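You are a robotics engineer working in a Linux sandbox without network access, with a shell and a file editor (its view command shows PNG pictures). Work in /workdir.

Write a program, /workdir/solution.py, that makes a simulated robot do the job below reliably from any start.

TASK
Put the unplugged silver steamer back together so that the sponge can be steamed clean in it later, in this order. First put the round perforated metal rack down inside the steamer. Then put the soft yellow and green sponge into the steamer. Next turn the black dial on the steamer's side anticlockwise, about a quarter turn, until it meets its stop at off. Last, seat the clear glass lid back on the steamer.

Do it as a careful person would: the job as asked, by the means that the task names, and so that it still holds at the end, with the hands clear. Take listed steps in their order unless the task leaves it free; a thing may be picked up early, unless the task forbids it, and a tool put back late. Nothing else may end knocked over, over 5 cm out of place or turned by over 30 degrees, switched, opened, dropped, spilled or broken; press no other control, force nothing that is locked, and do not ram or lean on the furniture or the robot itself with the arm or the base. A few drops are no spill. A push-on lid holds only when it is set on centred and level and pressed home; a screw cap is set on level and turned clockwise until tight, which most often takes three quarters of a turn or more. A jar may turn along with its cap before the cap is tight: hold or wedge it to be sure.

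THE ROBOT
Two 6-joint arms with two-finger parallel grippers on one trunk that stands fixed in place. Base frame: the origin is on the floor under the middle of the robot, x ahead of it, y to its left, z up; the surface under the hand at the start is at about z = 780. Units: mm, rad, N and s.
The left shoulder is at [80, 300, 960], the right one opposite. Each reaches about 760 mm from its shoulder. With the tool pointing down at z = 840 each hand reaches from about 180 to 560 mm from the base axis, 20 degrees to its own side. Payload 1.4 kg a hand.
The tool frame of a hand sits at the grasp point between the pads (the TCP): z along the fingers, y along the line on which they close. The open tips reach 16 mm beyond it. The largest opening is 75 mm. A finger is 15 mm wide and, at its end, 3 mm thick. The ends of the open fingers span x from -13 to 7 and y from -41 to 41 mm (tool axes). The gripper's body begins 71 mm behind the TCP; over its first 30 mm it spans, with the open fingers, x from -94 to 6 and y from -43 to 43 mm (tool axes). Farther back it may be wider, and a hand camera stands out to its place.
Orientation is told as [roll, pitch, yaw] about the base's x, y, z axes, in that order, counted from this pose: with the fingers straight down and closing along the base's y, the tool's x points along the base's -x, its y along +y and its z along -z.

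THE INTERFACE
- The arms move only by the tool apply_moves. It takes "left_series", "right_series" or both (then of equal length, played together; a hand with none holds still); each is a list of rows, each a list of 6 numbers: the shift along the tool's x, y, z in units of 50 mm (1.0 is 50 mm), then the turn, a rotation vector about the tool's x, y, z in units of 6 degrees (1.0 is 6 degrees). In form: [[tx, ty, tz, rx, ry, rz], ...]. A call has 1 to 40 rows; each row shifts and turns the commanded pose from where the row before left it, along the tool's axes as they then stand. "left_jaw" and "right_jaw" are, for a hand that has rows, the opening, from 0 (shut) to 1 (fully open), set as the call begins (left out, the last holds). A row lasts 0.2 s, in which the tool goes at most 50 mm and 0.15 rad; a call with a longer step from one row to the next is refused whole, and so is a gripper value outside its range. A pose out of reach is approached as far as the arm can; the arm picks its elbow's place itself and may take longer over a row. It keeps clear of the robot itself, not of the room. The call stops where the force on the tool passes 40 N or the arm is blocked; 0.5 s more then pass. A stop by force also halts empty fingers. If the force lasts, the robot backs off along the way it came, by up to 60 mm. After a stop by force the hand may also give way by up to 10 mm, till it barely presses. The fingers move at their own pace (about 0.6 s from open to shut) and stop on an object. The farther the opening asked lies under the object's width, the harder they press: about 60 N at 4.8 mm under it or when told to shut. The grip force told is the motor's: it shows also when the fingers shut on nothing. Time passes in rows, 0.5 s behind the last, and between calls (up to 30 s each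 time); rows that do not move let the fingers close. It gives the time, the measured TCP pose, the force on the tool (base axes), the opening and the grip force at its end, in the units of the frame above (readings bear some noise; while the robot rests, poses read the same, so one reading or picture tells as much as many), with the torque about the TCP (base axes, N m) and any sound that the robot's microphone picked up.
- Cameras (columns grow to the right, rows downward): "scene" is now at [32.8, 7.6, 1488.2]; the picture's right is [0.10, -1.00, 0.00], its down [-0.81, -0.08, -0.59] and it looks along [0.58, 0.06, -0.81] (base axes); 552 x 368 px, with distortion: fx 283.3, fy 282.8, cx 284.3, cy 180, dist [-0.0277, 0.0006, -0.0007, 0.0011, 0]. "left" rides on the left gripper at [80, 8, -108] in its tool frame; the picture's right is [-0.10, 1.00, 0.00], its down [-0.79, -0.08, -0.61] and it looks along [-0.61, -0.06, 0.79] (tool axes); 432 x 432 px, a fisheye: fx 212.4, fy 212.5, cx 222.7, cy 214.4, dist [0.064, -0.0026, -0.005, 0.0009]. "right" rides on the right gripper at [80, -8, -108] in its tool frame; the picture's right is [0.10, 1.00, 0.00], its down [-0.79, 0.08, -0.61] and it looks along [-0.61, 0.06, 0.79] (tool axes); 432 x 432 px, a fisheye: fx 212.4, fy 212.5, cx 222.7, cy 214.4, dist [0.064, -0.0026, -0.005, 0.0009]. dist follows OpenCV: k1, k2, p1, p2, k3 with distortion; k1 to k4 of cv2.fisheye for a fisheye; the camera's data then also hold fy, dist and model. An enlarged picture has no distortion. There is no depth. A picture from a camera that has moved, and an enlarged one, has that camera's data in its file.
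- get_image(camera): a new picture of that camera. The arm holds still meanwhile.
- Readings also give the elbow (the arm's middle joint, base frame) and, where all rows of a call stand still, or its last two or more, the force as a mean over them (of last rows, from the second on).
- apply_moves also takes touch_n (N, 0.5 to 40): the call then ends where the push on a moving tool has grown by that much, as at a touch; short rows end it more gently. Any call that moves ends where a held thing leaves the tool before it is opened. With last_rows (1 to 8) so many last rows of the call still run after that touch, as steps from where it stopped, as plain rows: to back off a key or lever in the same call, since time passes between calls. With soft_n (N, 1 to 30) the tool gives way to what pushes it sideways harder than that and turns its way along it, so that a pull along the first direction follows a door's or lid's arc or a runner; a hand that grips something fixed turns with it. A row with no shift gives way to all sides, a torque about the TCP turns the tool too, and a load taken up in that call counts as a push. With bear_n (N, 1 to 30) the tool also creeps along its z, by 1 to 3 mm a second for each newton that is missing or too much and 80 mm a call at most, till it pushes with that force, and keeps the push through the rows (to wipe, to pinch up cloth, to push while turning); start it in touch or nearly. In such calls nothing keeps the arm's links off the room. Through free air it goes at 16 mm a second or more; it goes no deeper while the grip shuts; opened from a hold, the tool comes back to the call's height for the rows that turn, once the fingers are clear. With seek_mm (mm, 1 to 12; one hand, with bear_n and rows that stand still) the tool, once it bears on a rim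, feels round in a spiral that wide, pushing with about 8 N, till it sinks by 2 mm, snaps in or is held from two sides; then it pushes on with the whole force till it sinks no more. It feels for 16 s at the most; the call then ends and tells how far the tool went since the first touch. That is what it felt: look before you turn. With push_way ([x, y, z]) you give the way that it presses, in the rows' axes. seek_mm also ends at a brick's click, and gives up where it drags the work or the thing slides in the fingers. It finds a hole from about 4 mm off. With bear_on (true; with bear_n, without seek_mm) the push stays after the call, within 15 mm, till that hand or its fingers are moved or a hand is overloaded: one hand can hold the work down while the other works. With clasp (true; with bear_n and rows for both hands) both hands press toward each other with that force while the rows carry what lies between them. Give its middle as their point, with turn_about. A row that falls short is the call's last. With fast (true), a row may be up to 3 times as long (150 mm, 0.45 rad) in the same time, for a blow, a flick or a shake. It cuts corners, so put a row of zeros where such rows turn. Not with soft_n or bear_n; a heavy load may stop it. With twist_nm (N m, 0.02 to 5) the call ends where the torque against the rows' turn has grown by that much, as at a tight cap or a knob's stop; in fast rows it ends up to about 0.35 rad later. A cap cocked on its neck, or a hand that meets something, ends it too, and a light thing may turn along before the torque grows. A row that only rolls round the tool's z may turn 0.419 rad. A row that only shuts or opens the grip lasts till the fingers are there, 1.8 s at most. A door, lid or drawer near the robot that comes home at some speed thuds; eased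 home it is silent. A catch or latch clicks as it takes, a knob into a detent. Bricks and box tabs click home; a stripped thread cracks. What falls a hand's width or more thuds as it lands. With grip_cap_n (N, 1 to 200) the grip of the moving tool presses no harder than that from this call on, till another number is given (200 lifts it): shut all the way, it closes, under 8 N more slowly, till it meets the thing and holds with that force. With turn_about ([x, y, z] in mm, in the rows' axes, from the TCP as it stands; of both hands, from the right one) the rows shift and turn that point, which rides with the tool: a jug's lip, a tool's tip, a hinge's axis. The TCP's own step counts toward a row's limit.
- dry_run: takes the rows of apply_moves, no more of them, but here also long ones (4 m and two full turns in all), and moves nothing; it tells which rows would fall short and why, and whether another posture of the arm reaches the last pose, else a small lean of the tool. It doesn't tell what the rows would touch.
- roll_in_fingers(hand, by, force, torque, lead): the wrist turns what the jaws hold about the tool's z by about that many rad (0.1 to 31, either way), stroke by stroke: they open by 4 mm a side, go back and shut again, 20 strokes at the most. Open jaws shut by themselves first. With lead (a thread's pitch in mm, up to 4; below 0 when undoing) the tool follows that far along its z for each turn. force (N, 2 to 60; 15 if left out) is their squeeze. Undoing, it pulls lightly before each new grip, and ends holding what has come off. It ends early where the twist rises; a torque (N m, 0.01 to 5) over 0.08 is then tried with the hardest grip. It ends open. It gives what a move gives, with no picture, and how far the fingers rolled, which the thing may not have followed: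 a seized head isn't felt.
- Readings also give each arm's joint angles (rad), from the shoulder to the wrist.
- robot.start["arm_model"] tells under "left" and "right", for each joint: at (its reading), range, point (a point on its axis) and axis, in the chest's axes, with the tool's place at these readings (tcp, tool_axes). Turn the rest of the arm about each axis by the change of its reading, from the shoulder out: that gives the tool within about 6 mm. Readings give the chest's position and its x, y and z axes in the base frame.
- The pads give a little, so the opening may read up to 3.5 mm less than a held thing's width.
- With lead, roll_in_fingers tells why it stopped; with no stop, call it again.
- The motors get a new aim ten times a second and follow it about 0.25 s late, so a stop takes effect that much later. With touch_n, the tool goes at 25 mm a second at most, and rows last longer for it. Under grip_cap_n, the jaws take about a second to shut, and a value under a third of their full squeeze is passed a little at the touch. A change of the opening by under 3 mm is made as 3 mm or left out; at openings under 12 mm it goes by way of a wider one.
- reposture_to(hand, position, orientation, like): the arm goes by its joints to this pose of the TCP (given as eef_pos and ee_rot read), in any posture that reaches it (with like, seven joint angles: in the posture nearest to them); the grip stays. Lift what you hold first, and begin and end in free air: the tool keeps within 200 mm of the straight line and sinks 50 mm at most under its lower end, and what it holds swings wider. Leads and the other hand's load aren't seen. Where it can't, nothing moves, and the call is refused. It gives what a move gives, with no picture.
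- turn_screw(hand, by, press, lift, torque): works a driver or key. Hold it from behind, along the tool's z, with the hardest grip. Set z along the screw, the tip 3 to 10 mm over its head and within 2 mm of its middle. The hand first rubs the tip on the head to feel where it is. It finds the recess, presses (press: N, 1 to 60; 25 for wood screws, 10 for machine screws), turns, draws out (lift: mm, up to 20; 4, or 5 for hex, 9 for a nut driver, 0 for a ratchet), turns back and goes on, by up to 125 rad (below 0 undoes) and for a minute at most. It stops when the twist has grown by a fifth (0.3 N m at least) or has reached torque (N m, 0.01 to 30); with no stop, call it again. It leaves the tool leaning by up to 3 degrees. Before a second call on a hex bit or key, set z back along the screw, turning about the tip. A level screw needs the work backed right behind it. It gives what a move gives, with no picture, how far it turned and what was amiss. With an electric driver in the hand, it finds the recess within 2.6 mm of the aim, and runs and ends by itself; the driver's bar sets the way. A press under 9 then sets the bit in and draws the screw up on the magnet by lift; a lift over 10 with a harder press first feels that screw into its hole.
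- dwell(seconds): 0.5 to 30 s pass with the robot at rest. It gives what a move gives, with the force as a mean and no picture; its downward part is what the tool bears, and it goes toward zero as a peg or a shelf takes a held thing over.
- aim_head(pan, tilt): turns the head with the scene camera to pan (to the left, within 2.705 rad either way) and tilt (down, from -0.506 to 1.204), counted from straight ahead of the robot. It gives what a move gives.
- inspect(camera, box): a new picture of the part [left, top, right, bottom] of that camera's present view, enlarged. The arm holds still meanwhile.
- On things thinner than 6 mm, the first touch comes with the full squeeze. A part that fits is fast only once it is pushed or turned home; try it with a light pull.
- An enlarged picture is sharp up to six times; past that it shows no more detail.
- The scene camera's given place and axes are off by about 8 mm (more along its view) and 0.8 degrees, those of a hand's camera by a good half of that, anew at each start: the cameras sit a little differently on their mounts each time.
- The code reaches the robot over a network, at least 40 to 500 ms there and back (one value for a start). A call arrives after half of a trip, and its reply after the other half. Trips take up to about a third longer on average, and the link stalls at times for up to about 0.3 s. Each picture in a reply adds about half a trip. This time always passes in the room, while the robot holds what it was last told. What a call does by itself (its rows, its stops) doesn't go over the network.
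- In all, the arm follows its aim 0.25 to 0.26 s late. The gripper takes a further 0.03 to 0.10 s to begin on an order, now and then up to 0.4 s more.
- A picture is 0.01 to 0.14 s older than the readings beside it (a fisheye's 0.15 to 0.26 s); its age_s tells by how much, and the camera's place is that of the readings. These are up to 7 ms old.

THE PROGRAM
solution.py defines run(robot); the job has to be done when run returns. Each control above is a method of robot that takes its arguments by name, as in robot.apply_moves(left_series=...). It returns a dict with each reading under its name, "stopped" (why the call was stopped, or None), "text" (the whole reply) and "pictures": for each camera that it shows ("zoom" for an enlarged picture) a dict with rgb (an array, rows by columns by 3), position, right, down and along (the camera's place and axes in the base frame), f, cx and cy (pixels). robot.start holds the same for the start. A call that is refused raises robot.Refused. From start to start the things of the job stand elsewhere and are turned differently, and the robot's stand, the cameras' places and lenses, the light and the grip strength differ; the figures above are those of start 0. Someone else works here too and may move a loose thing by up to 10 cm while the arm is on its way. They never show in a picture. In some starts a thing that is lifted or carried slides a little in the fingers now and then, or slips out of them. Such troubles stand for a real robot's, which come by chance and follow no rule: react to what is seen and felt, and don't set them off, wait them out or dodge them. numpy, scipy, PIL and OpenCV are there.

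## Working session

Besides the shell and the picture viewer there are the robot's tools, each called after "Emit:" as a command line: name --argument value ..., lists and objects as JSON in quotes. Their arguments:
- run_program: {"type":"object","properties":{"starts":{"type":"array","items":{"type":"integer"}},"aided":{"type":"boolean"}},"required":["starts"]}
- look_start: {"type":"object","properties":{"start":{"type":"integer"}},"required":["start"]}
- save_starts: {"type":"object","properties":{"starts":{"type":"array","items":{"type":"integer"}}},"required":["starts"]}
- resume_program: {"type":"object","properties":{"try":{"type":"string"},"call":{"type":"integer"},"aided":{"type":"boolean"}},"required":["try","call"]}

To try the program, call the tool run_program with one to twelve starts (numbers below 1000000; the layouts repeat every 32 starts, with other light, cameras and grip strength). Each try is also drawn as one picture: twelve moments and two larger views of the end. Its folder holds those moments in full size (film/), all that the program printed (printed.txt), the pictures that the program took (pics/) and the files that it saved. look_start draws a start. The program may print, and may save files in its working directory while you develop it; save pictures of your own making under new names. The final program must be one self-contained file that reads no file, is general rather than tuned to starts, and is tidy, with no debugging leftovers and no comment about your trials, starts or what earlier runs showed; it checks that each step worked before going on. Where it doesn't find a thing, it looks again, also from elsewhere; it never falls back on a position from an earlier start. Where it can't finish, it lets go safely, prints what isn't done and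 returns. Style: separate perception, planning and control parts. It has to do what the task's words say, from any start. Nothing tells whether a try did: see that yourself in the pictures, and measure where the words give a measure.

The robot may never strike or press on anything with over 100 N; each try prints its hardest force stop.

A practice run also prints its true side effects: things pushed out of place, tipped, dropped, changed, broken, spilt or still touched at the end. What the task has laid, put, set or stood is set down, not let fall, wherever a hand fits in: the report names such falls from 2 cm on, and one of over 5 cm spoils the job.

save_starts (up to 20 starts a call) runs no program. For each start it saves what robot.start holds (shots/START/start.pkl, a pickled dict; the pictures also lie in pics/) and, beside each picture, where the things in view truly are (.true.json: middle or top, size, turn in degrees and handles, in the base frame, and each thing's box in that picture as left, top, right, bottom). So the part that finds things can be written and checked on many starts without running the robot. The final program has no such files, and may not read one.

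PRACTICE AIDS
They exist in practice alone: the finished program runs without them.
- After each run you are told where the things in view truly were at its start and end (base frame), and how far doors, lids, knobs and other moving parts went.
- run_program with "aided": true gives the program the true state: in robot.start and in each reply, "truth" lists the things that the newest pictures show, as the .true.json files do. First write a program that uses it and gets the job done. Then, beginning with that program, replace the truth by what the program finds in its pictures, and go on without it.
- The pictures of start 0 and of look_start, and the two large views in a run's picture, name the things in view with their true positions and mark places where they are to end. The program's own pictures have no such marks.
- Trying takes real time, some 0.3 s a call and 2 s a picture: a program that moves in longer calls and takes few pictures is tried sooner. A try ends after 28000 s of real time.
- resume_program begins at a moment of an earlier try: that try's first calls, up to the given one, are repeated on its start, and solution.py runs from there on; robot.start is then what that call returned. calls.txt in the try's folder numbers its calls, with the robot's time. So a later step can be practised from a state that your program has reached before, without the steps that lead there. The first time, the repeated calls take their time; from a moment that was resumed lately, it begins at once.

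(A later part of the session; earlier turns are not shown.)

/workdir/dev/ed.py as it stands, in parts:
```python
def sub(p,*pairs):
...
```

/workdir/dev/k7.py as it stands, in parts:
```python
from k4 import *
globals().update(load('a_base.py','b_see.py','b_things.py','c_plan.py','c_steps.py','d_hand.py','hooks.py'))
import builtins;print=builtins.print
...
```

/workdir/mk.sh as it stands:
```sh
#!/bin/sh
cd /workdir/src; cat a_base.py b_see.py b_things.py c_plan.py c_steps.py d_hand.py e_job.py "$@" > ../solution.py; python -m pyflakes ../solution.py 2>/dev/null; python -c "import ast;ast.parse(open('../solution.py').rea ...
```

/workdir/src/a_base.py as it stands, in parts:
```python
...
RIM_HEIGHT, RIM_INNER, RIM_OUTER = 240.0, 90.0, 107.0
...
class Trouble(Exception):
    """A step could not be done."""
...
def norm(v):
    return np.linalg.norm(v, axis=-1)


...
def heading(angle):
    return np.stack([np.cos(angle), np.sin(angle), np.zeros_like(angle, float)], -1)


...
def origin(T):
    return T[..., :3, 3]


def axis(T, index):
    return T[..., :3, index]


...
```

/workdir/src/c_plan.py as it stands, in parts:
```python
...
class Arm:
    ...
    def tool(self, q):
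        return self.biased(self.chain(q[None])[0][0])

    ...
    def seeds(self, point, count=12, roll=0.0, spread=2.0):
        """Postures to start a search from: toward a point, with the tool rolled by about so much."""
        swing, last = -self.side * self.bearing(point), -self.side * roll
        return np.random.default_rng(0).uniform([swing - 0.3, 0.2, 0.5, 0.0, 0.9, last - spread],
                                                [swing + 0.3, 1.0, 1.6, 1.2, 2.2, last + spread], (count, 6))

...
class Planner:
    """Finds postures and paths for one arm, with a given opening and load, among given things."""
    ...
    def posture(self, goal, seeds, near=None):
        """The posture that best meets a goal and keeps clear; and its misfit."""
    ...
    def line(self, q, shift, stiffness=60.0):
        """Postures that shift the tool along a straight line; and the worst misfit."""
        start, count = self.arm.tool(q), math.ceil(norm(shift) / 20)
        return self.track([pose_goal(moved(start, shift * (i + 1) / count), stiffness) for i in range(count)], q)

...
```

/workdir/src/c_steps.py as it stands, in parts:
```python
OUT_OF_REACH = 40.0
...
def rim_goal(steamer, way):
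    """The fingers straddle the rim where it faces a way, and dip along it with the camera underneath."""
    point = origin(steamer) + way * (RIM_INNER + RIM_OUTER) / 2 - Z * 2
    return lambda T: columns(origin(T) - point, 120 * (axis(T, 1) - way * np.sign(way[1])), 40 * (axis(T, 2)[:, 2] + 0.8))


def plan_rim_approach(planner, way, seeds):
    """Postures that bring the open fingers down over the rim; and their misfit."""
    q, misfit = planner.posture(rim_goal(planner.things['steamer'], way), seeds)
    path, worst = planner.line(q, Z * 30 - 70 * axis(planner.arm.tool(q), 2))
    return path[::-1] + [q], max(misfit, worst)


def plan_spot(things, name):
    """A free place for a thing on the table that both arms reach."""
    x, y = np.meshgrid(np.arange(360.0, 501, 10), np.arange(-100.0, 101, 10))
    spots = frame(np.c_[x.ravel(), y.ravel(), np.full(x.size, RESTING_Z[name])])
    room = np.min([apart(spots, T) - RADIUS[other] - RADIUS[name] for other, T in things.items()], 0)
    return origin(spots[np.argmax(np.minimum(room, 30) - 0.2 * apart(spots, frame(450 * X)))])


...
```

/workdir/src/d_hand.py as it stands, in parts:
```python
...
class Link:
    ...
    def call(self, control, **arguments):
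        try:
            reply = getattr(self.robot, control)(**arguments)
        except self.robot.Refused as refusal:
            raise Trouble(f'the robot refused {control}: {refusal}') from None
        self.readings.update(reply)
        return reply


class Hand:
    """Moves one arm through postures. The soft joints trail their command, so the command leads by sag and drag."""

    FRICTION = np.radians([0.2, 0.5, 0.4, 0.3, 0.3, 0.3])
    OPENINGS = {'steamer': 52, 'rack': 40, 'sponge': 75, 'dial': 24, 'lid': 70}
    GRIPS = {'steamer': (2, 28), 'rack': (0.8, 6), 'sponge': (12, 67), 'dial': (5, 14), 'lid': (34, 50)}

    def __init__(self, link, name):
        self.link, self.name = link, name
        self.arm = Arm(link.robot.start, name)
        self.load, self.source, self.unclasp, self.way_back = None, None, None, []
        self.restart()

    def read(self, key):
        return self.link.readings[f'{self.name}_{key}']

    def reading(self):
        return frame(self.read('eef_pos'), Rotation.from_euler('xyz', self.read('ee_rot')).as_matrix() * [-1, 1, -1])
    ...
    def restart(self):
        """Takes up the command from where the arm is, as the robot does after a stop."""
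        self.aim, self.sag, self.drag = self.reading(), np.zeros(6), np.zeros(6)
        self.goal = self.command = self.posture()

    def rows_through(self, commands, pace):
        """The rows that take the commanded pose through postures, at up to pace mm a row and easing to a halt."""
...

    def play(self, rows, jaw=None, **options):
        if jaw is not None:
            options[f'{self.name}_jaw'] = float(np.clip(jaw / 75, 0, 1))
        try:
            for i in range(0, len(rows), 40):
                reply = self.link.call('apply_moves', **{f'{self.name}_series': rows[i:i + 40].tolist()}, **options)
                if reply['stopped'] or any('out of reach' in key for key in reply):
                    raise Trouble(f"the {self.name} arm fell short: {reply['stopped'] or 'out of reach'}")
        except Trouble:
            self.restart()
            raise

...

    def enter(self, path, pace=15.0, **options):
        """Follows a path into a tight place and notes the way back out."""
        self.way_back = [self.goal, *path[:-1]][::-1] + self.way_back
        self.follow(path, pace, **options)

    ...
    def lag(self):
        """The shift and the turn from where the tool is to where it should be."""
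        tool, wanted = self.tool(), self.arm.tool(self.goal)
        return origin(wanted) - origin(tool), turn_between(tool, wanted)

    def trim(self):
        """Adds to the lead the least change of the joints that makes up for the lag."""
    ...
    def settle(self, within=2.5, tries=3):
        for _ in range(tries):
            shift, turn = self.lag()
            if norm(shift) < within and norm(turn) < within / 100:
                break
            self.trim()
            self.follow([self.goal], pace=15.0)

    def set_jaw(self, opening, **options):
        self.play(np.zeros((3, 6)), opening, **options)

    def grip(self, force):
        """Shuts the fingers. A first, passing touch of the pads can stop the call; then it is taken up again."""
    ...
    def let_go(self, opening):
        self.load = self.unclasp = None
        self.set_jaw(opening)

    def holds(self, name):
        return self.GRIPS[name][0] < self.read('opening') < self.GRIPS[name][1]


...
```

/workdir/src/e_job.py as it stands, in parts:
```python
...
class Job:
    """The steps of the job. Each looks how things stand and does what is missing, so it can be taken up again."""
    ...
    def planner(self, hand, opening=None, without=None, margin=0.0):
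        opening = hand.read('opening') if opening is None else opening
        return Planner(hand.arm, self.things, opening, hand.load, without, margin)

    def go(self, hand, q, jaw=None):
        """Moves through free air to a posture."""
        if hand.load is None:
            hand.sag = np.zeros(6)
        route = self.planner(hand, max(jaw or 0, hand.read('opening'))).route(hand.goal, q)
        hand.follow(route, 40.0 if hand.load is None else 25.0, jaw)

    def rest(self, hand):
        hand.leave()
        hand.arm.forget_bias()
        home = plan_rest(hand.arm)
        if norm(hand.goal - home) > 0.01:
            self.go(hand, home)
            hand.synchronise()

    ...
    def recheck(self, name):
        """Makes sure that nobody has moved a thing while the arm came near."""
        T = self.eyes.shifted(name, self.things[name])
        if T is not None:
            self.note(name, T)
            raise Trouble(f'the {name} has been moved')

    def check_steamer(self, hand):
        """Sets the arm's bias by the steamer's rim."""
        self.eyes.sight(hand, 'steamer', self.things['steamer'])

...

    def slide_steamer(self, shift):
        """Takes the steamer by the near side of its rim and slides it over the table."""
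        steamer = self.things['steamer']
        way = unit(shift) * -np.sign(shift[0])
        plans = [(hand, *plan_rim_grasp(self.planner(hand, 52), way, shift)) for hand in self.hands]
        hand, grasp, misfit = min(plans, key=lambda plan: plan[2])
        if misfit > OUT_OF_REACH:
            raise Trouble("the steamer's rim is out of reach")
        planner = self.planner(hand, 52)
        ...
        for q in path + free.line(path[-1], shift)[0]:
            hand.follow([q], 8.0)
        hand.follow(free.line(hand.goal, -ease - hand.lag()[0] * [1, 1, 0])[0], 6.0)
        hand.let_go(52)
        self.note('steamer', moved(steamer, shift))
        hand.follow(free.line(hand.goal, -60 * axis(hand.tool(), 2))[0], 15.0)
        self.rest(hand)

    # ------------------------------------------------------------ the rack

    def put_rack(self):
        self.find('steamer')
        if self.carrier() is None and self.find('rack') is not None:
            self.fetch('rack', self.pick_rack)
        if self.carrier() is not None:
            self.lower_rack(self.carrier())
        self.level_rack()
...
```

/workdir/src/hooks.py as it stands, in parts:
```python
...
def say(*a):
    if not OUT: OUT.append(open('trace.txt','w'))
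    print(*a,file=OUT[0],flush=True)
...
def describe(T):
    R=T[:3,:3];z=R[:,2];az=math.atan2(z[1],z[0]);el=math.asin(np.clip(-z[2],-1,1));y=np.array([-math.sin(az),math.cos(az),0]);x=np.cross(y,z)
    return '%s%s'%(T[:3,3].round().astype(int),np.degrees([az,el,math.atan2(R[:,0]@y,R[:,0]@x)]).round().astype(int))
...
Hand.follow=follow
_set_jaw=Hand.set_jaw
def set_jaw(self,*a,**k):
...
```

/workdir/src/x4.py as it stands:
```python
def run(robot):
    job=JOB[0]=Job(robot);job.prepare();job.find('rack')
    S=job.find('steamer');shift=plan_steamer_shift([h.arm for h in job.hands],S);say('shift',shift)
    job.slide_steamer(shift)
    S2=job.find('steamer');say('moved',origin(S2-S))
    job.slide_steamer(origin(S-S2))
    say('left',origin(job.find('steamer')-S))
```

```bash
cd /workdir/dev; cat > e5.py <<'E'
from ed import sub
sub('c_steps.py',("(RIM_INNER + RIM_OUTER) / 2 - Z * 2","(RIM_INNER + RIM_OUTER) / 2 - Z * 7"),
(("def plan_rim_approach","def plan_spot"),'''def plan_rim_approach(planner, steamer, way, seeds):
    """Postures that bring the open fingers down over the rim."""
    q, misfit = planner.posture(rim_goal(steamer, way), seeds)
    if misfit > OUT_OF_REACH:
        raise Trouble("the steamer's rim is out of reach")
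    return planner.line(q, Z * 35 - 70 * axis(planner.arm.tool(q), 2))[0][::-1] + [q]


'''))
sub('c_plan.py',("math.ceil(norm(shift) / 20)","max(math.ceil(norm(shift) / 20), 1)"))
sub('d_hand.py',
('''        self.readings.update(reply)
        return reply

''','''        self.readings.update(reply)
        return reply

    def play(self, series, jaw=None, **options):
        """Plays the rows of one hand, or of both at once."""
        count = max(map(len, series.values()))
        try:
            for i in range(0, count, 40):
                for hand, rows in series.items():
                    options[f'{hand.name}_series'] = np.pad(rows, [(0, count - len(rows)), (0, 0)])[i:i + 40].tolist()
                    if jaw is not None:
                        options[f'{hand.name}_jaw'] = jaw / 75
                reply = self.call('apply_moves', **options)
                if reply['stopped'] or any('out of reach' in key for key in reply):
                    raise Trouble(f"a move fell short: {reply['stopped'] or 'out of reach'}")
        except Trouble:
            for hand in series:
                hand.restart()
            raise

'''),
(("    def play(self, rows, jaw","    def enter("),'''    def rows_along(self, path, pace):
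        """The rows that bring the arm itself through postures."""
        commands = []
        for q in path:
            self.drag, self.goal = np.clip(self.drag + 2 * (q - self.goal), -self.FRICTION, self.FRICTION), q
            commands.append(np.clip(q + self.sag + self.drag, *self.arm.hard_limits))
        return self.rows_through(commands, pace)

    def follow(self, path, pace=40.0, jaw=None, **options):
        self.link.play({self: self.rows_along(path, pace)}, jaw, **options)

    def line(self, shift):
        """Postures that shift the tool straight on from its goal, whatever it may touch."""
        return Planner(self.arm, {}, 15).line(self.goal, shift)[0]

'''),
("self.play(np.zeros((3, 6)), opening, **options)","self.link.play({self: np.zeros((3, 6))}, opening, **options)"),
("'steamer': (2, 28)","'steamer': (8, 28)"))
sub('e_job.py',(("    def slide_steamer","    # ------------------------------------------------------------ the rack"),'''    def shift_both(self, shift, pace=8.0):
        self.link.play({hand: hand.rows_along(hand.line(shift), pace) for hand in self.hands})

    def grasp_rim(self):
        """Takes the steamer by both sides of its rim."""
        steamer = self.things['steamer']
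        bearing = np.mean([hand.arm.bearing(origin(steamer)) for hand in self.hands])

        def approach(hand, seeds):
            way = heading(bearing + hand.arm.side * math.pi / 2)
            return plan_rim_approach(self.planner(hand, 52, 'steamer'), steamer, way, seeds)

        for hand in self.hands:
            self.go(hand, approach(hand, hand.arm.seeds(origin(steamer), 6, 0.0, 0.4))[0], jaw=52)
            self.check_steamer(hand)
        self.recheck('steamer')
        for hand in self.hands:
            path = approach(hand, hand.goal)
            hand.enter(path[:-2], 20.0)
            hand.settle(4.0, 2)
            hand.unclasp = 52
            hand.enter(path[-2:], 10.0)
            hand.settle(4.0, 2)
        for hand in self.hands:
            hand.grip(200)
            if not hand.holds('steamer'):
                raise Trouble("the fingers missed the steamer's rim")

    def carry_steamer(self, shift):
        """Lifts the steamer just off the table with both hands and stands it down so far away."""
        self.grasp_rim()
        for hand in self.hands:
            hand.goal, hand.sag = hand.posture(), np.zeros(6)
        try:
            stages = math.ceil(norm(shift) / 35)
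            for part in [Z * 18] + [shift / stages] * stages:
                self.shift_both(part)
                for _ in range(6):
                    if not all(hand.holds('steamer') for hand in self.hands):
                        raise Trouble('the steamer has slipped out of the fingers')
                    if max(norm(hand.lag()[0]) for hand in self.hands) < 6:
                        break
                    for hand in self.hands:
                        hand.trim()
                    self.shift_both(0 * Z)
        finally:
            self.release_rim()

    def release_rim(self):
        self.shift_both(-Z * 18, 5.0)
        for hand in self.hands:
            hand.sag = np.zeros(6)
        self.shift_both(0 * Z, 5.0)
        for hand in self.hands:
            hand.goal = hand.posture()
            hand.way_back = hand.line(Z * 35 - 70 * axis(hand.tool(), 2))
        self.shift_both(0 * Z, 5.0)
        for hand in self.hands:
            hand.let_go(52)
        for hand in self.hands:
            self.rest(hand)

'''))
sub('hooks.py',("_set_jaw=Hand.set_jaw","""_both=Job.shift_both
def shift_both(job,*a,**k):
    try: _both(job,*a,**k)
    finally:
        for self in job.hands:
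            s,t=self.lag();say('  %d %s both %s lag %s %.1f sag %s F %s op %.1f'%(N[0],self.name[0],describe(self.tool()),s.round().astype(int),np.degrees(norm(t)),np.degrees(self.sag).round().astype(int),np.round(self.read('force')).astype(int),self.read('opening')))
Job.shift_both=shift_both
_set_jaw=Hand.set_jaw"""))
E
python e5.py; cd ..; sed -i 's/slide_steamer/carry_steamer/' src/x4.py; ./mk.sh hooks.py x4.py
```

```text
(no output)
```

Emit:
run_program --starts '[30,29,0,19]' --aided true

```text
start 30: the program crashed; ended at 87 s after 43 calls; force stops 0; side effects: none; picture: runs/020_start30/film.png
truly, at the start (base frame, mm): steaming rack middle [694.0, -281.0, 810.0], turned 11.0 degrees; food steamer middle [653.0, 0.0, 900.0], turned -90.0 degrees; sponge middle [481.0, -225.0, 796.0]; food steamer heat dial middle [538.0, 0.0, 832.0], turned to 120.0 degrees (shut 210.0, open 0.0); food steamer lid middle [427.0, 286.0, 811.0], turned -173.0 degrees
truly, at the end (base frame, mm): steaming rack middle [694.0, -281.0, 810.0], turned 11.0 degrees; food steamer middle [640.0, 0.0, 900.0], turned -89.0 degrees; sponge middle [481.0, -225.0, 796.0]; food steamer heat dial middle [525.0, -1.0, 832.0], turned to 120.0 degrees (shut 210.0, open 0.0); food steamer lid middle [427.0, 286.0, 811.0], turned -173.0 degrees
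truly, parts that move: food steamer heat dial turns from 210 (shut) to 0 (open) degrees: 120 at the start, 120 to 120 on the way, 120 at the end
Traceback (most recent call last):
  File "solution.py", line 1787, in run
    job.carry_steamer(shift)
    ~~~~~~~~~~~~~~~~~^^^^^^^
  File "solution.py", line 1345, in carry_steamer
    self.shift_both(0 * Z)
    ~~~~~~~~~~~~~~~^^^^^^^
  File "solution.py", line 1747, in shift_both
    try: _both(job,*a,**k)
         ~~~~~^^^^^^^^^^^^
  File "solution.py", line 1302, in shift_both
    self.link.play({hand: hand.rows_along(hand.line(shift), pace) for hand in self.hands})
    ~~~~~~~~~~~~~~^^^^^^^^^^^^^^^^^^^^^^^^^^^^^^^^^^^^^^^^^^^^^^^^^^^^^^^^^^^^^^^^^^^^^^^^
  File "solution.py", line 916, in play
    raise Trouble(f"a move fell short: {reply['stopped'] or 'out of reach'}")
<run_path>.Trouble: a move fell short: stopped in row 6 (right hand): the arm was blocked; the commanded pose is now the measured one

start 29: the program crashed; ended at 101 s after 46 calls; force stops 0; side effects: none; picture: runs/020_start29/film.png
truly, at the start (base frame, mm): steaming rack middle [689.0, -141.0, 810.0], turned 169.0 degrees; food steamer middle [653.0, 100.0, 900.0], turned -90.0 degrees; sponge middle [484.0, -241.0, 796.0]; food steamer heat dial middle [538.0, 100.0, 832.0], turned to 120.0 degrees (shut 210.0, open 0.0); food steamer lid middle [424.0, 396.0, 811.0], turned -60.0 degrees; net mat middle [797.0, -442.0, 782.0], its own corners [[948.0, -580.0, 783.0], [951.0, -307.0, 781.0], [662.0, -289.0, 781.0], [643.0, -577.0, 782.0]], 100% lying open
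truly, at the end (base frame, mm): steaming rack middle [689.0, -141.0, 810.0], turned 169.0 degrees; food steamer middle [651.0, 106.0, 900.0], turned -91.0 degrees; sponge middle [484.0, -241.0, 796.0]; food steamer heat dial middle [536.0, 107.0, 832.0], turned to 120.0 degrees (shut 210.0, open 0.0); food steamer lid middle [424.0, 396.0, 811.0], turned -60.0 degrees
truly, parts that move: food steamer heat dial turns from 210 (shut) to 0 (open) degrees: 120 at the start, 120 to 120 on the way, 120 at the end
Traceback (most recent call last):
  File "solution.py", line 1787, in run
    job.carry_steamer(shift)
    ~~~~~~~~~~~~~~~~~^^^^^^^
  File "solution.py", line 1345, in carry_steamer
    self.shift_both(0 * Z)
    ~~~~~~~~~~~~~~~^^^^^^^
  File "solution.py", line 1747, in shift_both
    try: _both(job,*a,**k)
         ~~~~~^^^^^^^^^^^^
  File "solution.py", line 1302, in shift_both
    self.link.play({hand: hand.rows_along(hand.line(shift), pace) for hand in self.hands})
    ~~~~~~~~~~~~~~^^^^^^^^^^^^^^^^^^^^^^^^^^^^^^^^^^^^^^^^^^^^^^^^^^^^^^^^^^^^^^^^^^^^^^^^
  File "solution.py", line 916, in play
    raise Trouble(f"a move fell short: {reply['stopped'] or 'out of reach'}")
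<run_path>.Trouble: a move fell short: stopped in row 5 (right hand): the arm was blocked; the commanded pose is now the measured one

start 0: the program crashed; ended at 184 s after 76 calls; force stops 0; side effects: steamer was pushed out of place; picture: runs/020_start0/film.png
truly, at the start (base frame, mm): steaming rack middle [671.0, -267.0, 810.0], turned -23.0 degrees; food steamer middle [607.0, 17.0, 900.0], turned -8.0 degrees; sponge middle [418.0, -193.0, 796.0]; food steamer heat dial middle [591.0, -97.0, 832.0], turned to 120.0 degrees (shut 210.0, open 0.0); food steamer lid middle [428.0, 296.0, 811.0], turned 19.0 degrees
truly, at the end (base frame, mm): steaming rack middle [671.0, -267.0, 810.0], turned -23.0 degrees; food steamer middle [531.0, 18.0, 900.0], turned -4.0 degrees; sponge middle [418.0, -193.0, 796.0]; food steamer heat dial middle [523.0, -97.0, 832.0], turned to 120.0 degrees (shut 210.0, open 0.0); food steamer lid middle [428.0, 296.0, 811.0], turned 19.0 degrees
truly, parts that move: food steamer heat dial turns from 210 (shut) to 0 (open) degrees: 120 at the start, 120 to 120 on the way, 120 at the end
Traceback (most recent call last):
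  File "solution.py", line 1789, in run
    job.carry_steamer(origin(S-S2))
    ~~~~~~~~~~~~~~~~~^^^^^^^^^^^^^^
  File "solution.py", line 1345, in carry_steamer
    self.shift_both(0 * Z)
    ~~~~~~~~~~~~~~~^^^^^^^
  File "solution.py", line 1747, in shift_both
    try: _both(job,*a,**k)
         ~~~~~^^^^^^^^^^^^
  File "solution.py", line 1302, in shift_both
    self.link.play({hand: hand.rows_along(hand.line(shift), pace) for hand in self.hands})
    ~~~~~~~~~~~~~~^^^^^^^^^^^^^^^^^^^^^^^^^^^^^^^^^^^^^^^^^^^^^^^^^^^^^^^^^^^^^^^^^^^^^^^^
  File "solution.py", line 916, in play
    raise Trouble(f"a move fell short: {reply['stopped'] or 'out of reach'}")
<run_path>.Trouble: a move fell short: stopped in row 1 (left hand): the held thing left the tool; the commanded pose is now the measured one

start 19: the program crashed; ended at 91 s after 44 calls; force stops 0; side effects: none; picture: runs/020_start19/film.png
truly, at the start (base frame, mm): steaming rack middle [645.0, -337.0, 810.0], turned 6.0 degrees; food steamer middle [589.0, -69.0, 900.0], turned -75.0 degrees; sponge middle [474.0, -373.0, 796.0]; food steamer heat dial middle [477.0, -98.0, 832.0], turned to 120.0 degrees (shut 210.0, open 0.0); food steamer lid middle [398.0, 248.0, 811.0], turned -142.0 degrees
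truly, at the end (base frame, mm): steaming rack middle [645.0, -337.0, 810.0], turned 6.0 degrees; food steamer middle [587.0, -71.0, 900.0], turned -79.0 degrees; sponge middle [474.0, -373.0, 796.0]; food steamer heat dial middle [474.0, -94.0, 832.0], turned to 120.0 degrees (shut 210.0, open 0.0); food steamer lid middle [398.0, 248.0, 811.0], turned -142.0 degrees
truly, parts that move: food steamer heat dial turns from 210 (shut) to 0 (open) degrees: 120 at the start, 120 to 120 on the way, 120 at the end
Traceback (most recent call last):
  File "solution.py", line 1787, in run
    job.carry_steamer(shift)
    ~~~~~~~~~~~~~~~~~^^^^^^^
  File "solution.py", line 1345, in carry_steamer
    self.shift_both(0 * Z)
    ~~~~~~~~~~~~~~~^^^^^^^
  File "solution.py", line 1747, in shift_both
    try: _both(job,*a,**k)
         ~~~~~^^^^^^^^^^^^
  File "solution.py", line 1302, in shift_both
    self.link.play({hand: hand.rows_along(hand.line(shift), pace) for hand in self.hands})
    ~~~~~~~~~~~~~~^^^^^^^^^^^^^^^^^^^^^^^^^^^^^^^^^^^^^^^^^^^^^^^^^^^^^^^^^^^^^^^^^^^^^^^^
  File "solution.py", line 916, in play
    raise Trouble(f"a move fell short: {reply['stopped'] or 'out of reach'}")
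<run_path>.Trouble: a move fell short: stopped in row 6 (left hand): the arm was blocked; the commanded pose is now the measured one
```

```bash
cd /workdir; for s in 30 0; do echo "#### $s"; sed 's/  */ /g; s/\[ /[/g; s/\.0\([],]\)/\1/g' runs/020_start$s/trace.txt | cut -c1-150 | sed -n '/^shift/,$p' | grep -v "fit steamer measure\|TRUE dial" | head -78; done
```

```text
#### 30
shift [-105. 25. 0.]
 17 l go<grasp_rim [601 97 1090][-1 36 -1] lag [0 -1 -1] 0.2 sag [0 0 0 0 0 0] F [1 0 1] op 52.1
 18 fit steamer sight<check_steamer 0.54 [651.1 -0.5 1018.2] yaw 179 tilt 1.5 high 107 off [-6. 3. -2.] [1. 0. -1.]
 19 r go<grasp_rim [600 -104 1091][0 37 1] lag [0 2 -2] 0.4 sag [0 0 0 0 0 0] F [-2 -1 0] op 52.1
 20 fit steamer sight<check_steamer 0.46 [650.1 3.7 1024.8] yaw -179 tilt 2.4 high -62 off [-7. 7. 5.] [-2. -1. 1.]
 22 l grasp_rim<carry_steamer [634 97 1048][-1 37 0] lag [1 -1 -5] 0.4 sag [0 0 0 0 0 0] F [-5 2 -2] op 52.1
 23 l settle<grasp_rim [636 95 1041][-1 37 0] lag [-1 1 2] 0.2 sag [0 0 0 0 0 0] F [-6 3 -1] op 52.1
 24 l grasp_rim<carry_steamer [658 95 1014][-1 36 -1] lag [-1 1 -1] 0.4 sag [0 0 0 0 0 0] F [4 -3 3] op 52.1
 25 r grasp_rim<carry_steamer [635 -102 1041][0 38 0] lag [-1 0 2] 0.2 sag [0 0 0 0 0 0] F [5 4 2] op 52.1
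 26 r grasp_rim<carry_steamer [657 -102 1013][0 37 0] lag [0 0 0] 0.1 sag [0 0 0 0 0 0] F [-6 -2 -1] op 52.1
 27 l jaw grip<grasp_rim [657 96 1011][-1 37 0] op 17.2
 28 r jaw grip<grasp_rim [657 -103 1013][0 38 0] op 16.8
 29 l both [657 97 1013][-2 37 0] lag [0 -1 15] 1.5 sag [0 0 0 0 0 0] F [17 -7 2] op 17.2
 29 r both [656 -104 1015][2 38 1] lag [0 0 16] 2.0 sag [0 0 0 0 0 0] F [-2 0 -4] op 16.8
 TRUE steamer c [651, 0, 900] y -90.0 t 0
 30 l both [654 96 1013][-2 37 0] lag [2 1 15] 2.2 sag [0 -1 -1 0 0 0] F [-10 4 -11] op 17.2
 30 r both [654 -102 1016][2 38 1] lag [3 -2 15] 2.4 sag [0 -1 -1 0 1 0] F [4 1 -5] op 16.8
 TRUE steamer c [648, 0, 900] y -90.0 t 0
 31 l both [652 97 1014][-2 38 0] lag [4 0 14] 2.6 sag [0 -2 -1 -1 1 -1] F [8 -4 -5] op 17.2
 31 r both [652 -104 1016][2 38 0] lag [5 0 15] 2.7 sag [0 -2 -1 -1 1 0] F [-4 -2 -9] op 16.8
 TRUE steamer c [647, 0, 900] y -90.0 t 0
 32 l both [651 98 1015][-2 38 0] lag [5 -1 13] 2.8 sag [0 -2 -2 -2 1 -1] F [1 -1 -9] op 17.2
 32 r both [651 -104 1018][1 38 0] lag [6 0 13] 2.9 sag [0 -2 -2 -2 2 -1] F [12 5 -3] op 16.8
 TRUE steamer c [645, 1, 900] y -90.0 t 0
 33 l both [650 99 1015][-2 38 0] lag [6 -2 13] 3.1 sag [0 -3 -3 -3 2 -1] F [5 -2 -7] op 17.2
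 33 r both [650 -104 1018][1 39 0] lag [7 0 13] 3.2 sag [0 -3 -3 -3 3 -1] F [-2 -1 -10] op 16.8
 TRUE steamer c [640, 1, 900] y -90.0 t 0
 !! 34 stopped in row 6 (right hand): the arm was blocked; the commanded pose is now the measured one [('stopped in row 6 (right hand)', 'the arm was 
 34 l both [645 98 1011][-2 40 1] lag [0 0 0] 0.1 sag [0 0 0 0 0 0] F [0 -1 0] op 17.2
 34 r both [646 -103 1014][2 41 0] lag [0 0 0] 0.1 sag [0 0 0 0 0 0] F [1 1 1] op 16.8
 TRUE steamer c [640, 0, 900] y -89.0 t 0
 35 l both [645 98 1010][-1 40 1] lag [1 0 -16] 1.7 sag [0 0 0 0 0 0] F [4 -2 6] op 17.2
 35 r both [646 -103 1013][2 40 0] lag [0 0 -17] 1.6 sag [0 0 0 0 0 0] F [-5 -2 2] op 16.8
 36 l both [645 98 1010][-1 40 1] lag [1 0 -16] 1.7 sag [0 0 0 0 0 0] F [4 -1 7] op 17.2
 36 r both [646 -103 1012][2 40 0] lag [0 0 -16] 1.6 sag [0 0 0 0 0 0] F [-8 -2 0] op 16.8
 37 l both [644 98 1011][-1 39 0] lag [0 -1 0] 0.1 sag [0 0 0 0 0 0] F [-5 2 -2] op 17.2
 37 r both [645 -103 1014][2 40 0] lag [0 0 -2] 0.2 sag [0 0 0 0 0 0] F [4 2 2] op 16.8
 38 l jaw let_go<release_rim [644 97 1011][-1 39 0] op 52.1
 39 r jaw let_go<release_rim [651 -102 1018][2 38 1] op 51.8
 40 l leave<rest [594 98 1098][-1 36 0] lag [-3 0 -8] 2.7 sag [0 0 0 0 0 0] F [3 0 0] op 52.1
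 41 l go<rest [237 625 1002][58 59 -5] lag [-3 2 8] 2.7 sag [0 0 0 0 0 0] F [2 2 2] op 52.1
 42 r leave<rest [594 -106 1097][2 37 0] lag [-2 1 -5] 2.3 sag [0 0 0 0 0 0] F [6 4 4] op 51.8
 43 r go<rest [238 -624 1001][-58 59 5] lag [-4 -3 9] 2.9 sag [0 0 0 0 0 0] F [5 -4 2] op 51.8
#### 0
shift [-55. 5. 0.]
 17 l go<grasp_rim [559 116 1100][-1 44 -2] lag [0 0 -2] 0.3 sag [0 0 0 0 0 0] F [-4 3 -3] op 51.9
 18 fit steamer sight<check_steamer 0.54 [610.1 21.2 1005.3] yaw -99 tilt 3.7 high 162 off [1. 4. -15.] [1. 4. 0.]
 19 r go<grasp_rim [560 -84 1096][3 42 1] lag [1 1 0] 0.4 sag [0 0 0 0 0 0] F [-7 -5 -5] op 51.9
 20 fit steamer sight<check_steamer 0.51 [607.2 13.5 1010.7] yaw -97 tilt 2.7 high -172 off [-2. -4. -9.] [-0. 3. 2.]
 22 l grasp_rim<carry_steamer [588 115 1050][1 43 -1] lag [-1 0 -4] 0.8 sag [0 0 0 0 0 0] F [7 -3 4] op 51.9
 23 l grasp_rim<carry_steamer [607 116 1018][1 43 -1] lag [0 0 -6] 0.9 sag [0 0 0 0 0 0] F [-3 0 1] op 51.9
 24 l settle<grasp_rim [607 117 1005][1 45 0] lag [0 -1 7] 1.0 sag [0 0 0 0 0 0] F [-9 2 -4] op 51.9
 25 l settle<grasp_rim [607 115 1012][1 44 0] lag [0 1 0] 0.2 sag [0 0 0 0 0 0] F [8 -3 3] op 51.9
 26 r grasp_rim<carry_steamer [591 -82 1050][2 41 0] lag [0 0 -5] 0.7 sag [0 0 0 0 0 0] F [-3 -1 0] op 51.9
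 27 r settle<grasp_rim [591 -81 1041][2 43 0] lag [-1 -1 5] 0.7 sag [0 0 0 0 0 0] F [-12 -6 -6] op 51.9
 28 r settle<grasp_rim [592 -82 1047][2 42 0] lag [-1 0 -1] 0.1 sag [0 0 0 0 0 0] F [-4 -2 -2] op 51.9
 29 r grasp_rim<carry_steamer [610 -83 1014][1 42 0] lag [1 2 -1] 0.4 sag [0 0 0 0 0 0] F [-8 -4 -3] op 51.9
 TRUE steamer c [606, 16, 900] y -7.0 t 0
 30 l jaw grip<grasp_rim [605 113 1013][-1 45 0] op 15.9
 TRUE steamer c [606, 16, 900] y -6.0 t 0
 31 r jaw grip<grasp_rim [611 -81 1014][2 42 0] op 16.8
 32 l both [604 113 1013][-2 45 0] lag [0 1 17] 2.1 sag [0 0 0 0 0 0] F [-8 3 -8] op 15.6
 32 r both [610 -81 1015][2 42 0] lag [0 0 17] 1.7 sag [0 0 0 0 0 0] F [6 4 0] op 16.8
 TRUE steamer c [602, 15, 900] y -6.0 t 0
 33 l both [601 113 1014][-2 45 0] lag [3 1 16] 2.6 sag [0 -1 -1 0 0 0] F [-1 -1 -7] op 15.6
 33 r both [607 -81 1016][2 43 0] lag [3 0 16] 2.3 sag [0 -1 -1 0 0 0] F [-3 0 -7] op 16.8
 TRUE steamer c [595, 16, 901] y -6.0 t 0
 34 l both [594 114 1016][-2 46 0] lag [9 0 15] 3.5 sag [0 -3 -1 -1 1 0] F [-5 0 -11] op 15.3
 34 r both [602 -81 1017][2 44 0] lag [8 0 15] 3.7 sag [0 -2 -1 0 0 0] F [-6 -1 -11] op 16.8
 TRUE steamer c [592, 18, 901] y -6.0 t 1
 35 l both [593 115 1017][-1 47 0] lag [11 -2 13] 4.0 sag [0 -3 -2 -2 1 -1] F [-11 3 -15] op 15.3
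 35 r both [600 -80 1018][3 44 1] lag [10 -1 14] 3.6 sag [0 -3 -2 -2 1 -1] F [4 4 -5] op 16.8
 TRUE steamer c [602, 16, 910] y -6.0 t 2
 36 l both [598 114 1025][-2 45 0] lag [6 -1 6] 1.8 sag [0 -3 -4 -5 2 -1] F [-2 -1 -10] op 15.3
 36 r both [606 -81 1027][2 42 0] lag [4 0 5] 1.7 sag [-1 -3 -4 -4 1 -1] F [0 3 -10] op 16.8
 TRUE steamer c [609, 16, 922] y -6.0 t 4
 37 l both [602 113 1035][-2 43 0] lag [2 0 -5] 0.7 sag [0 -3 -4 -6 2 -1] F [2 -4 -8] op 15.3
 37 r both [609 -82 1038][3 40 1] lag [1 1 -6] 0.3 sag [-1 -3 -4 -5 2 -1] F [-6 0 -12] op 16.8
 TRUE steamer c [608, 16, 911] y -6.0 t 3
 38 l both [603 113 1027][-2 44 0] lag [1 0 3] 0.8 sag [-1 -3 -4 -6 2 -1] F [-3 0 -10] op 15.3
 38 r both [610 -82 1029][2 41 0] lag [0 1 3] 0.9 sag [-1 -2 -4 -6 2 -1] F [5 5 -5] op 16.8
 TRUE steamer c [588, 16, 903] y -6.0 t 1
 39 l both [583 114 1018][-2 46 -1] lag [-6 2 12] 0.9 sag [-1 -3 -4 -6 2 -1] F [9 -3 -8] op 15.3
 39 r both [590 -80 1021][3 43 0] lag [-7 1 11] 1.3 sag [-1 -2 -4 -6 2 -1] F [17 8 -2] op 16.5
 TRUE steamer c [579, 18, 910] y -6.0 t 1
 40 l both [576 116 1026][-2 46 0] lag [1 0 5] 1.5 sag [0 -4 -4 -5 2 0] F [2 0 -12] op 15.3
 40 r both [581 -78 1027][2 44 1] lag [2 -1 6] 1.6 sag [0 -4 -3 -5 3 0] F [9 4 -4] op 16.5
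 TRUE steamer c [553, 21, 920] y -6.0 t 1
 41 l both [549 119 1035][-2 46 0] lag [1 -1 -4] 1.3 sag [0 -4 -4 -5 2 0] F [9 -4 -5] op 15.3
 41 r both [555 -76 1036][2 44 1] lag [1 0 -4] 0.9 sag [0 -4 -3 -5 3 0] F [10 4 -4] op 16.5
 TRUE steamer c [552, 21, 907] y -6.0 t 1
 42 l both [548 119 1022][-2 47 0] lag [2 -1 -9] 1.3 sag [0 -4 -4 -5 2 0] F [1 -1 -10] op 15.3
 42 r both [555 -75 1023][3 44 1] lag [2 -1 -8] 1.3 sag [0 -4 -3 -5 3 0] F [5 1 -6] op 16.5
 TRUE steamer c [545, 20, 900] y -6.0 t 0
 43 l both [542 117 1012][-2 48 0] lag [8 1 1] 2.1 sag [0 0 0 0 0 0] F [0 2 2] op 15.3
 43 r both [549 -75 1015][2 46 0] lag [7 -1 0] 1.6 sag [0 0 0 0 0 0] F [0 0 2] op 16.5
 44 l both [542 118 1012][-2 49 0] lag [0 -1 0] 0.3 sag [0 0 0 0 0 0] F [2 -1 1] op 15.3
 44 r both [549 -75 1015][2 46 0] lag [1 -1 0] 0.1 sag [0 0 0 0 0 0] F [6 3 2] op 16.5
 45 l jaw let_go<release_rim [541 117 1012][-3 49 0] op 52.2
 46 r jaw let_go<release_rim [549 -76 1015][2 46 0] op 51.6
 47 l leave<rest [497 120 1097][-3 48 -1] lag [-2 -1 3] 0.4 sag [0 0 0 0 0 0] F [6 -3 3] op 52.2
 48 l go<rest [234 628 1008][62 60 0] lag [0 -2 2] 0.1 sag [0 0 0 0 0 0] F [2 3 3] op 52.2
 49 r leave<rest [502 -77 1097][3 45 1] lag [-1 0 3] 0.6 sag [0 0 0 0 0 0] F [2 -1 -1] op 51.6
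 50 r go<rest [234 -627 1010][-62 60 0] lag [-1 1 1] 0.1 sag [0 0 0 0 0 0] F [4 -6 2] op 51.6
moved [-62. 4.4 0. ]
 53 l go<grasp_rim [503 120 1104][1 52 -1] lag [-1 -1 -1] 0.5 sag [0 0 0 0 0 0] F [-1 1 1] op 52.2
 54 fit steamer sight<check_steamer 0.58 [546.1 27.2 1006.1] yaw -95 tilt 3.6 high 159 off [-1. 5. -14.] [1. 3. 3.]
 55 r go<grasp_rim [508 -79 1103][4 49 2] lag [-1 1 -1] 0.4 sag [0 0 0 0 0 0] F [-7 -4 -4] op 51.6
 56 fit steamer sight<check_steamer 0.57 [544.7 15.8 1011.7] yaw -96 tilt 2.4 high -173 off [-3. -6. -8.] [-0. 2. 2.]
 58 l grasp_rim<carry_steamer [531 123 1042][1 53 -1] lag [0 -3 1] 0.3 sag [0 0 0 0 0 0] F [0 0 1] op 52.2
 59 l grasp_rim<carry_steamer [545 123 1014][2 53 0] lag [0 -2 -1] 0.1 sag [0 0 0 0 0 0] F [0 -1 2] op 52.2
 60 r grasp_rim<carry_steamer [537 -77 1041][3 53 1] lag [0 0 2] 0.5 sag [0 0 0 0 0 0] F [-6 -3 -2] op 51.6
 61 r grasp_rim<carry_steamer [551 -77 1015][2 53 0] lag [0 0 -2] 0.2 sag [0 0 0 0 0 0] F [-2 0 0] op 51.6
 TRUE steamer c [544, 20, 900] y -5.0 t 0
 62 l jaw grip<grasp_rim [541 119 1012][-1 54 0] op 15.6
 63 r jaw grip<grasp_rim [551 -76 1014][3 53 0] op 16.8
 TRUE steamer c [543, 19, 900] y -4.0 t 0
 64 l both [540 118 1014][-3 55 -1] lag [1 1 16] 2.6 sag [0 0 0 0 0 0] F [-7 4 -7] op 15.3
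 64 r both [551 -76 1016][4 53 0] lag [0 0 16] 1.8 sag [0 0 0 0 0 0] F [6 4 -1] op 16.8
 TRUE steamer c [537, 18, 900] y -4.0 t 0
 65 l both [534 116 1015][-3 56 0] lag [7 3 15] 3.5 sag [0 -1 -1 0 1 1] F [-1 2 -10] op 15.0
 65 r both [546 -75 1018][4 55 0] lag [4 0 15] 3.2 sag [0 -1 -1 0 1 0] F [-4 -3 -10] op 16.5
```

View /workdir/runs/020_start0/film.png

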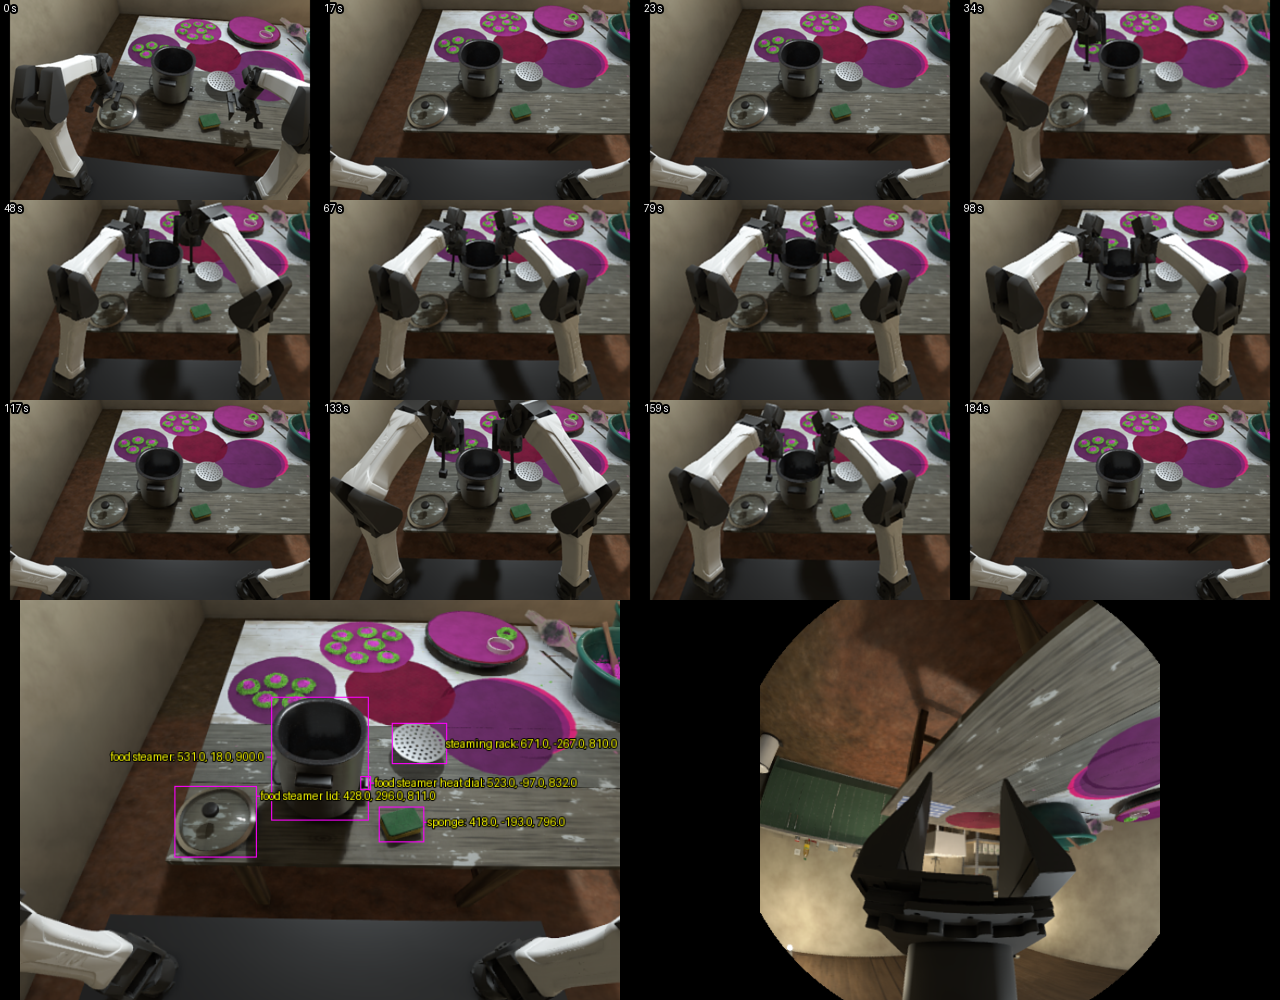

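```bash
cd /workdir; sed 's/  */ /g; s/\[ /[/g; s/\.0\([],]\)/\1/g' runs/020_start0/trace.txt | cut -c1-150 | sed -n '/^ 65 l/,/^ 70 l/p' | grep -v "TRUE dial"; for s in 29 19; do echo "### $s"; sed 's/  */ /g; s/\[ /[/g; s/\.0\([],]\)/\1/g' runs/020_start$s/trace.txt | cut -c1-120 | grep -B7 '!!' | grep -v "TRUE dial"; done
```

```text
 65 l both [534 116 1015][-3 56 0] lag [7 3 15] 3.5 sag [0 -1 -1 0 1 1] F [-1 2 -10] op 15.0
 65 r both [546 -75 1018][4 55 0] lag [4 0 15] 3.2 sag [0 -1 -1 0 1 0] F [-4 -3 -10] op 16.5
 TRUE steamer c [531, 19, 900] y -4.0 t 0
 66 l both [540 120 1038][-1 53 0] lag [1 -1 -8] 0.8 sag [0 -2 -2 -1 3 1] F [2 -1 -4] op 16.2
 66 r both [540 -76 1019][4 55 0] lag [10 0 13] 3.8 sag [0 -2 -1 -1 1 1] F [10 5 -4] op 16.5
 TRUE steamer c [531, 18, 900] y -4.0 t 0
 !! 67 stopped in row 1 (left hand): the held thing left the tool; the commanded pose is now the measured one [('stopped in row 1 (left hand)', 'the h
 67 l both [543 123 1050][1 50 0] lag [0 0 0] 0.1 sag [0 0 0 0 0 0] F [0 -1 0] op 0.0
 67 r both [539 -76 1016][4 56 0] lag [0 1 1] 0.2 sag [0 0 0 0 0 0] F [-1 -1 -1] op 16.5
 68 l both [545 122 1039][1 50 0] lag [-2 1 -6] 1.3 sag [0 0 0 0 0 0] F [5 -3 5] op 0.0
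 68 r both [539 -76 1015][4 55 0] lag [1 1 -16] 1.8 sag [0 0 0 0 0 0] F [4 2 8] op 16.5
 69 l both [545 122 1039][1 50 0] lag [-2 1 -6] 1.3 sag [0 0 0 0 0 0] F [5 -3 4] op 0.0
 69 r both [539 -76 1015][4 55 0] lag [1 1 -16] 1.8 sag [0 0 0 0 0 0] F [5 2 8] op 16.5
 70 l both [546 123 1039][1 50 0] lag [-1 0 0] 0.3 sag [0 0 0 0 0 0] F [-3 2 -4] op 0.0
### 29
 35 r both [650 11 1023][11 25 1] lag [4 1 12] 3.0 sag [0 -2 -2 -3 1 -1] F [6 4 -3] op 14.3
 TRUE steamer c [648, 101, 901] y -90.0 t 1
 36 l both [619 207 1014][8 48 -1] lag [5 0 11] 2.7 sag [0 -3 -3 -3 2 -2] F [-2 0 -12] op 15.6
 36 r both [649 12 1022][11 25 1] lag [5 0 13] 3.0 sag [0 -2 -3 -4 2 -2] F [-4 -3 -8] op 14.3
 TRUE steamer c [649, 105, 902] y -90.0 t 1
 !! 37 stopped in row 5 (right hand): the arm was blocked; the commanded pose is now the measured one [('stopped in row 
### 19
 33 r both [569 -169 1019][-1 55 2] lag [10 0 14] 3.9 sag [0 -2 -2 -2 2 1] F [3 1 -5] op 14.6
 TRUE steamer c [580, -70, 902] y -78.0 t 1
 34 l both [596 25 1014][-8 44 -1] lag [5 -1 13] 2.9 sag [0 -2 -2 -2 2 0] F [9 -4 -4] op 17.8
 34 r both [571 -170 1021][-2 55 1] lag [8 0 11] 3.6 sag [0 -2 -3 -4 3 1] F [-7 -2 -14] op 14.9
 TRUE steamer c [584, -69, 904] y -78.0 t 2
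 !! 35 stopped in row 6 (left hand): the arm was blocked; the commanded pose is now the measured one [('stopped in row 6
```

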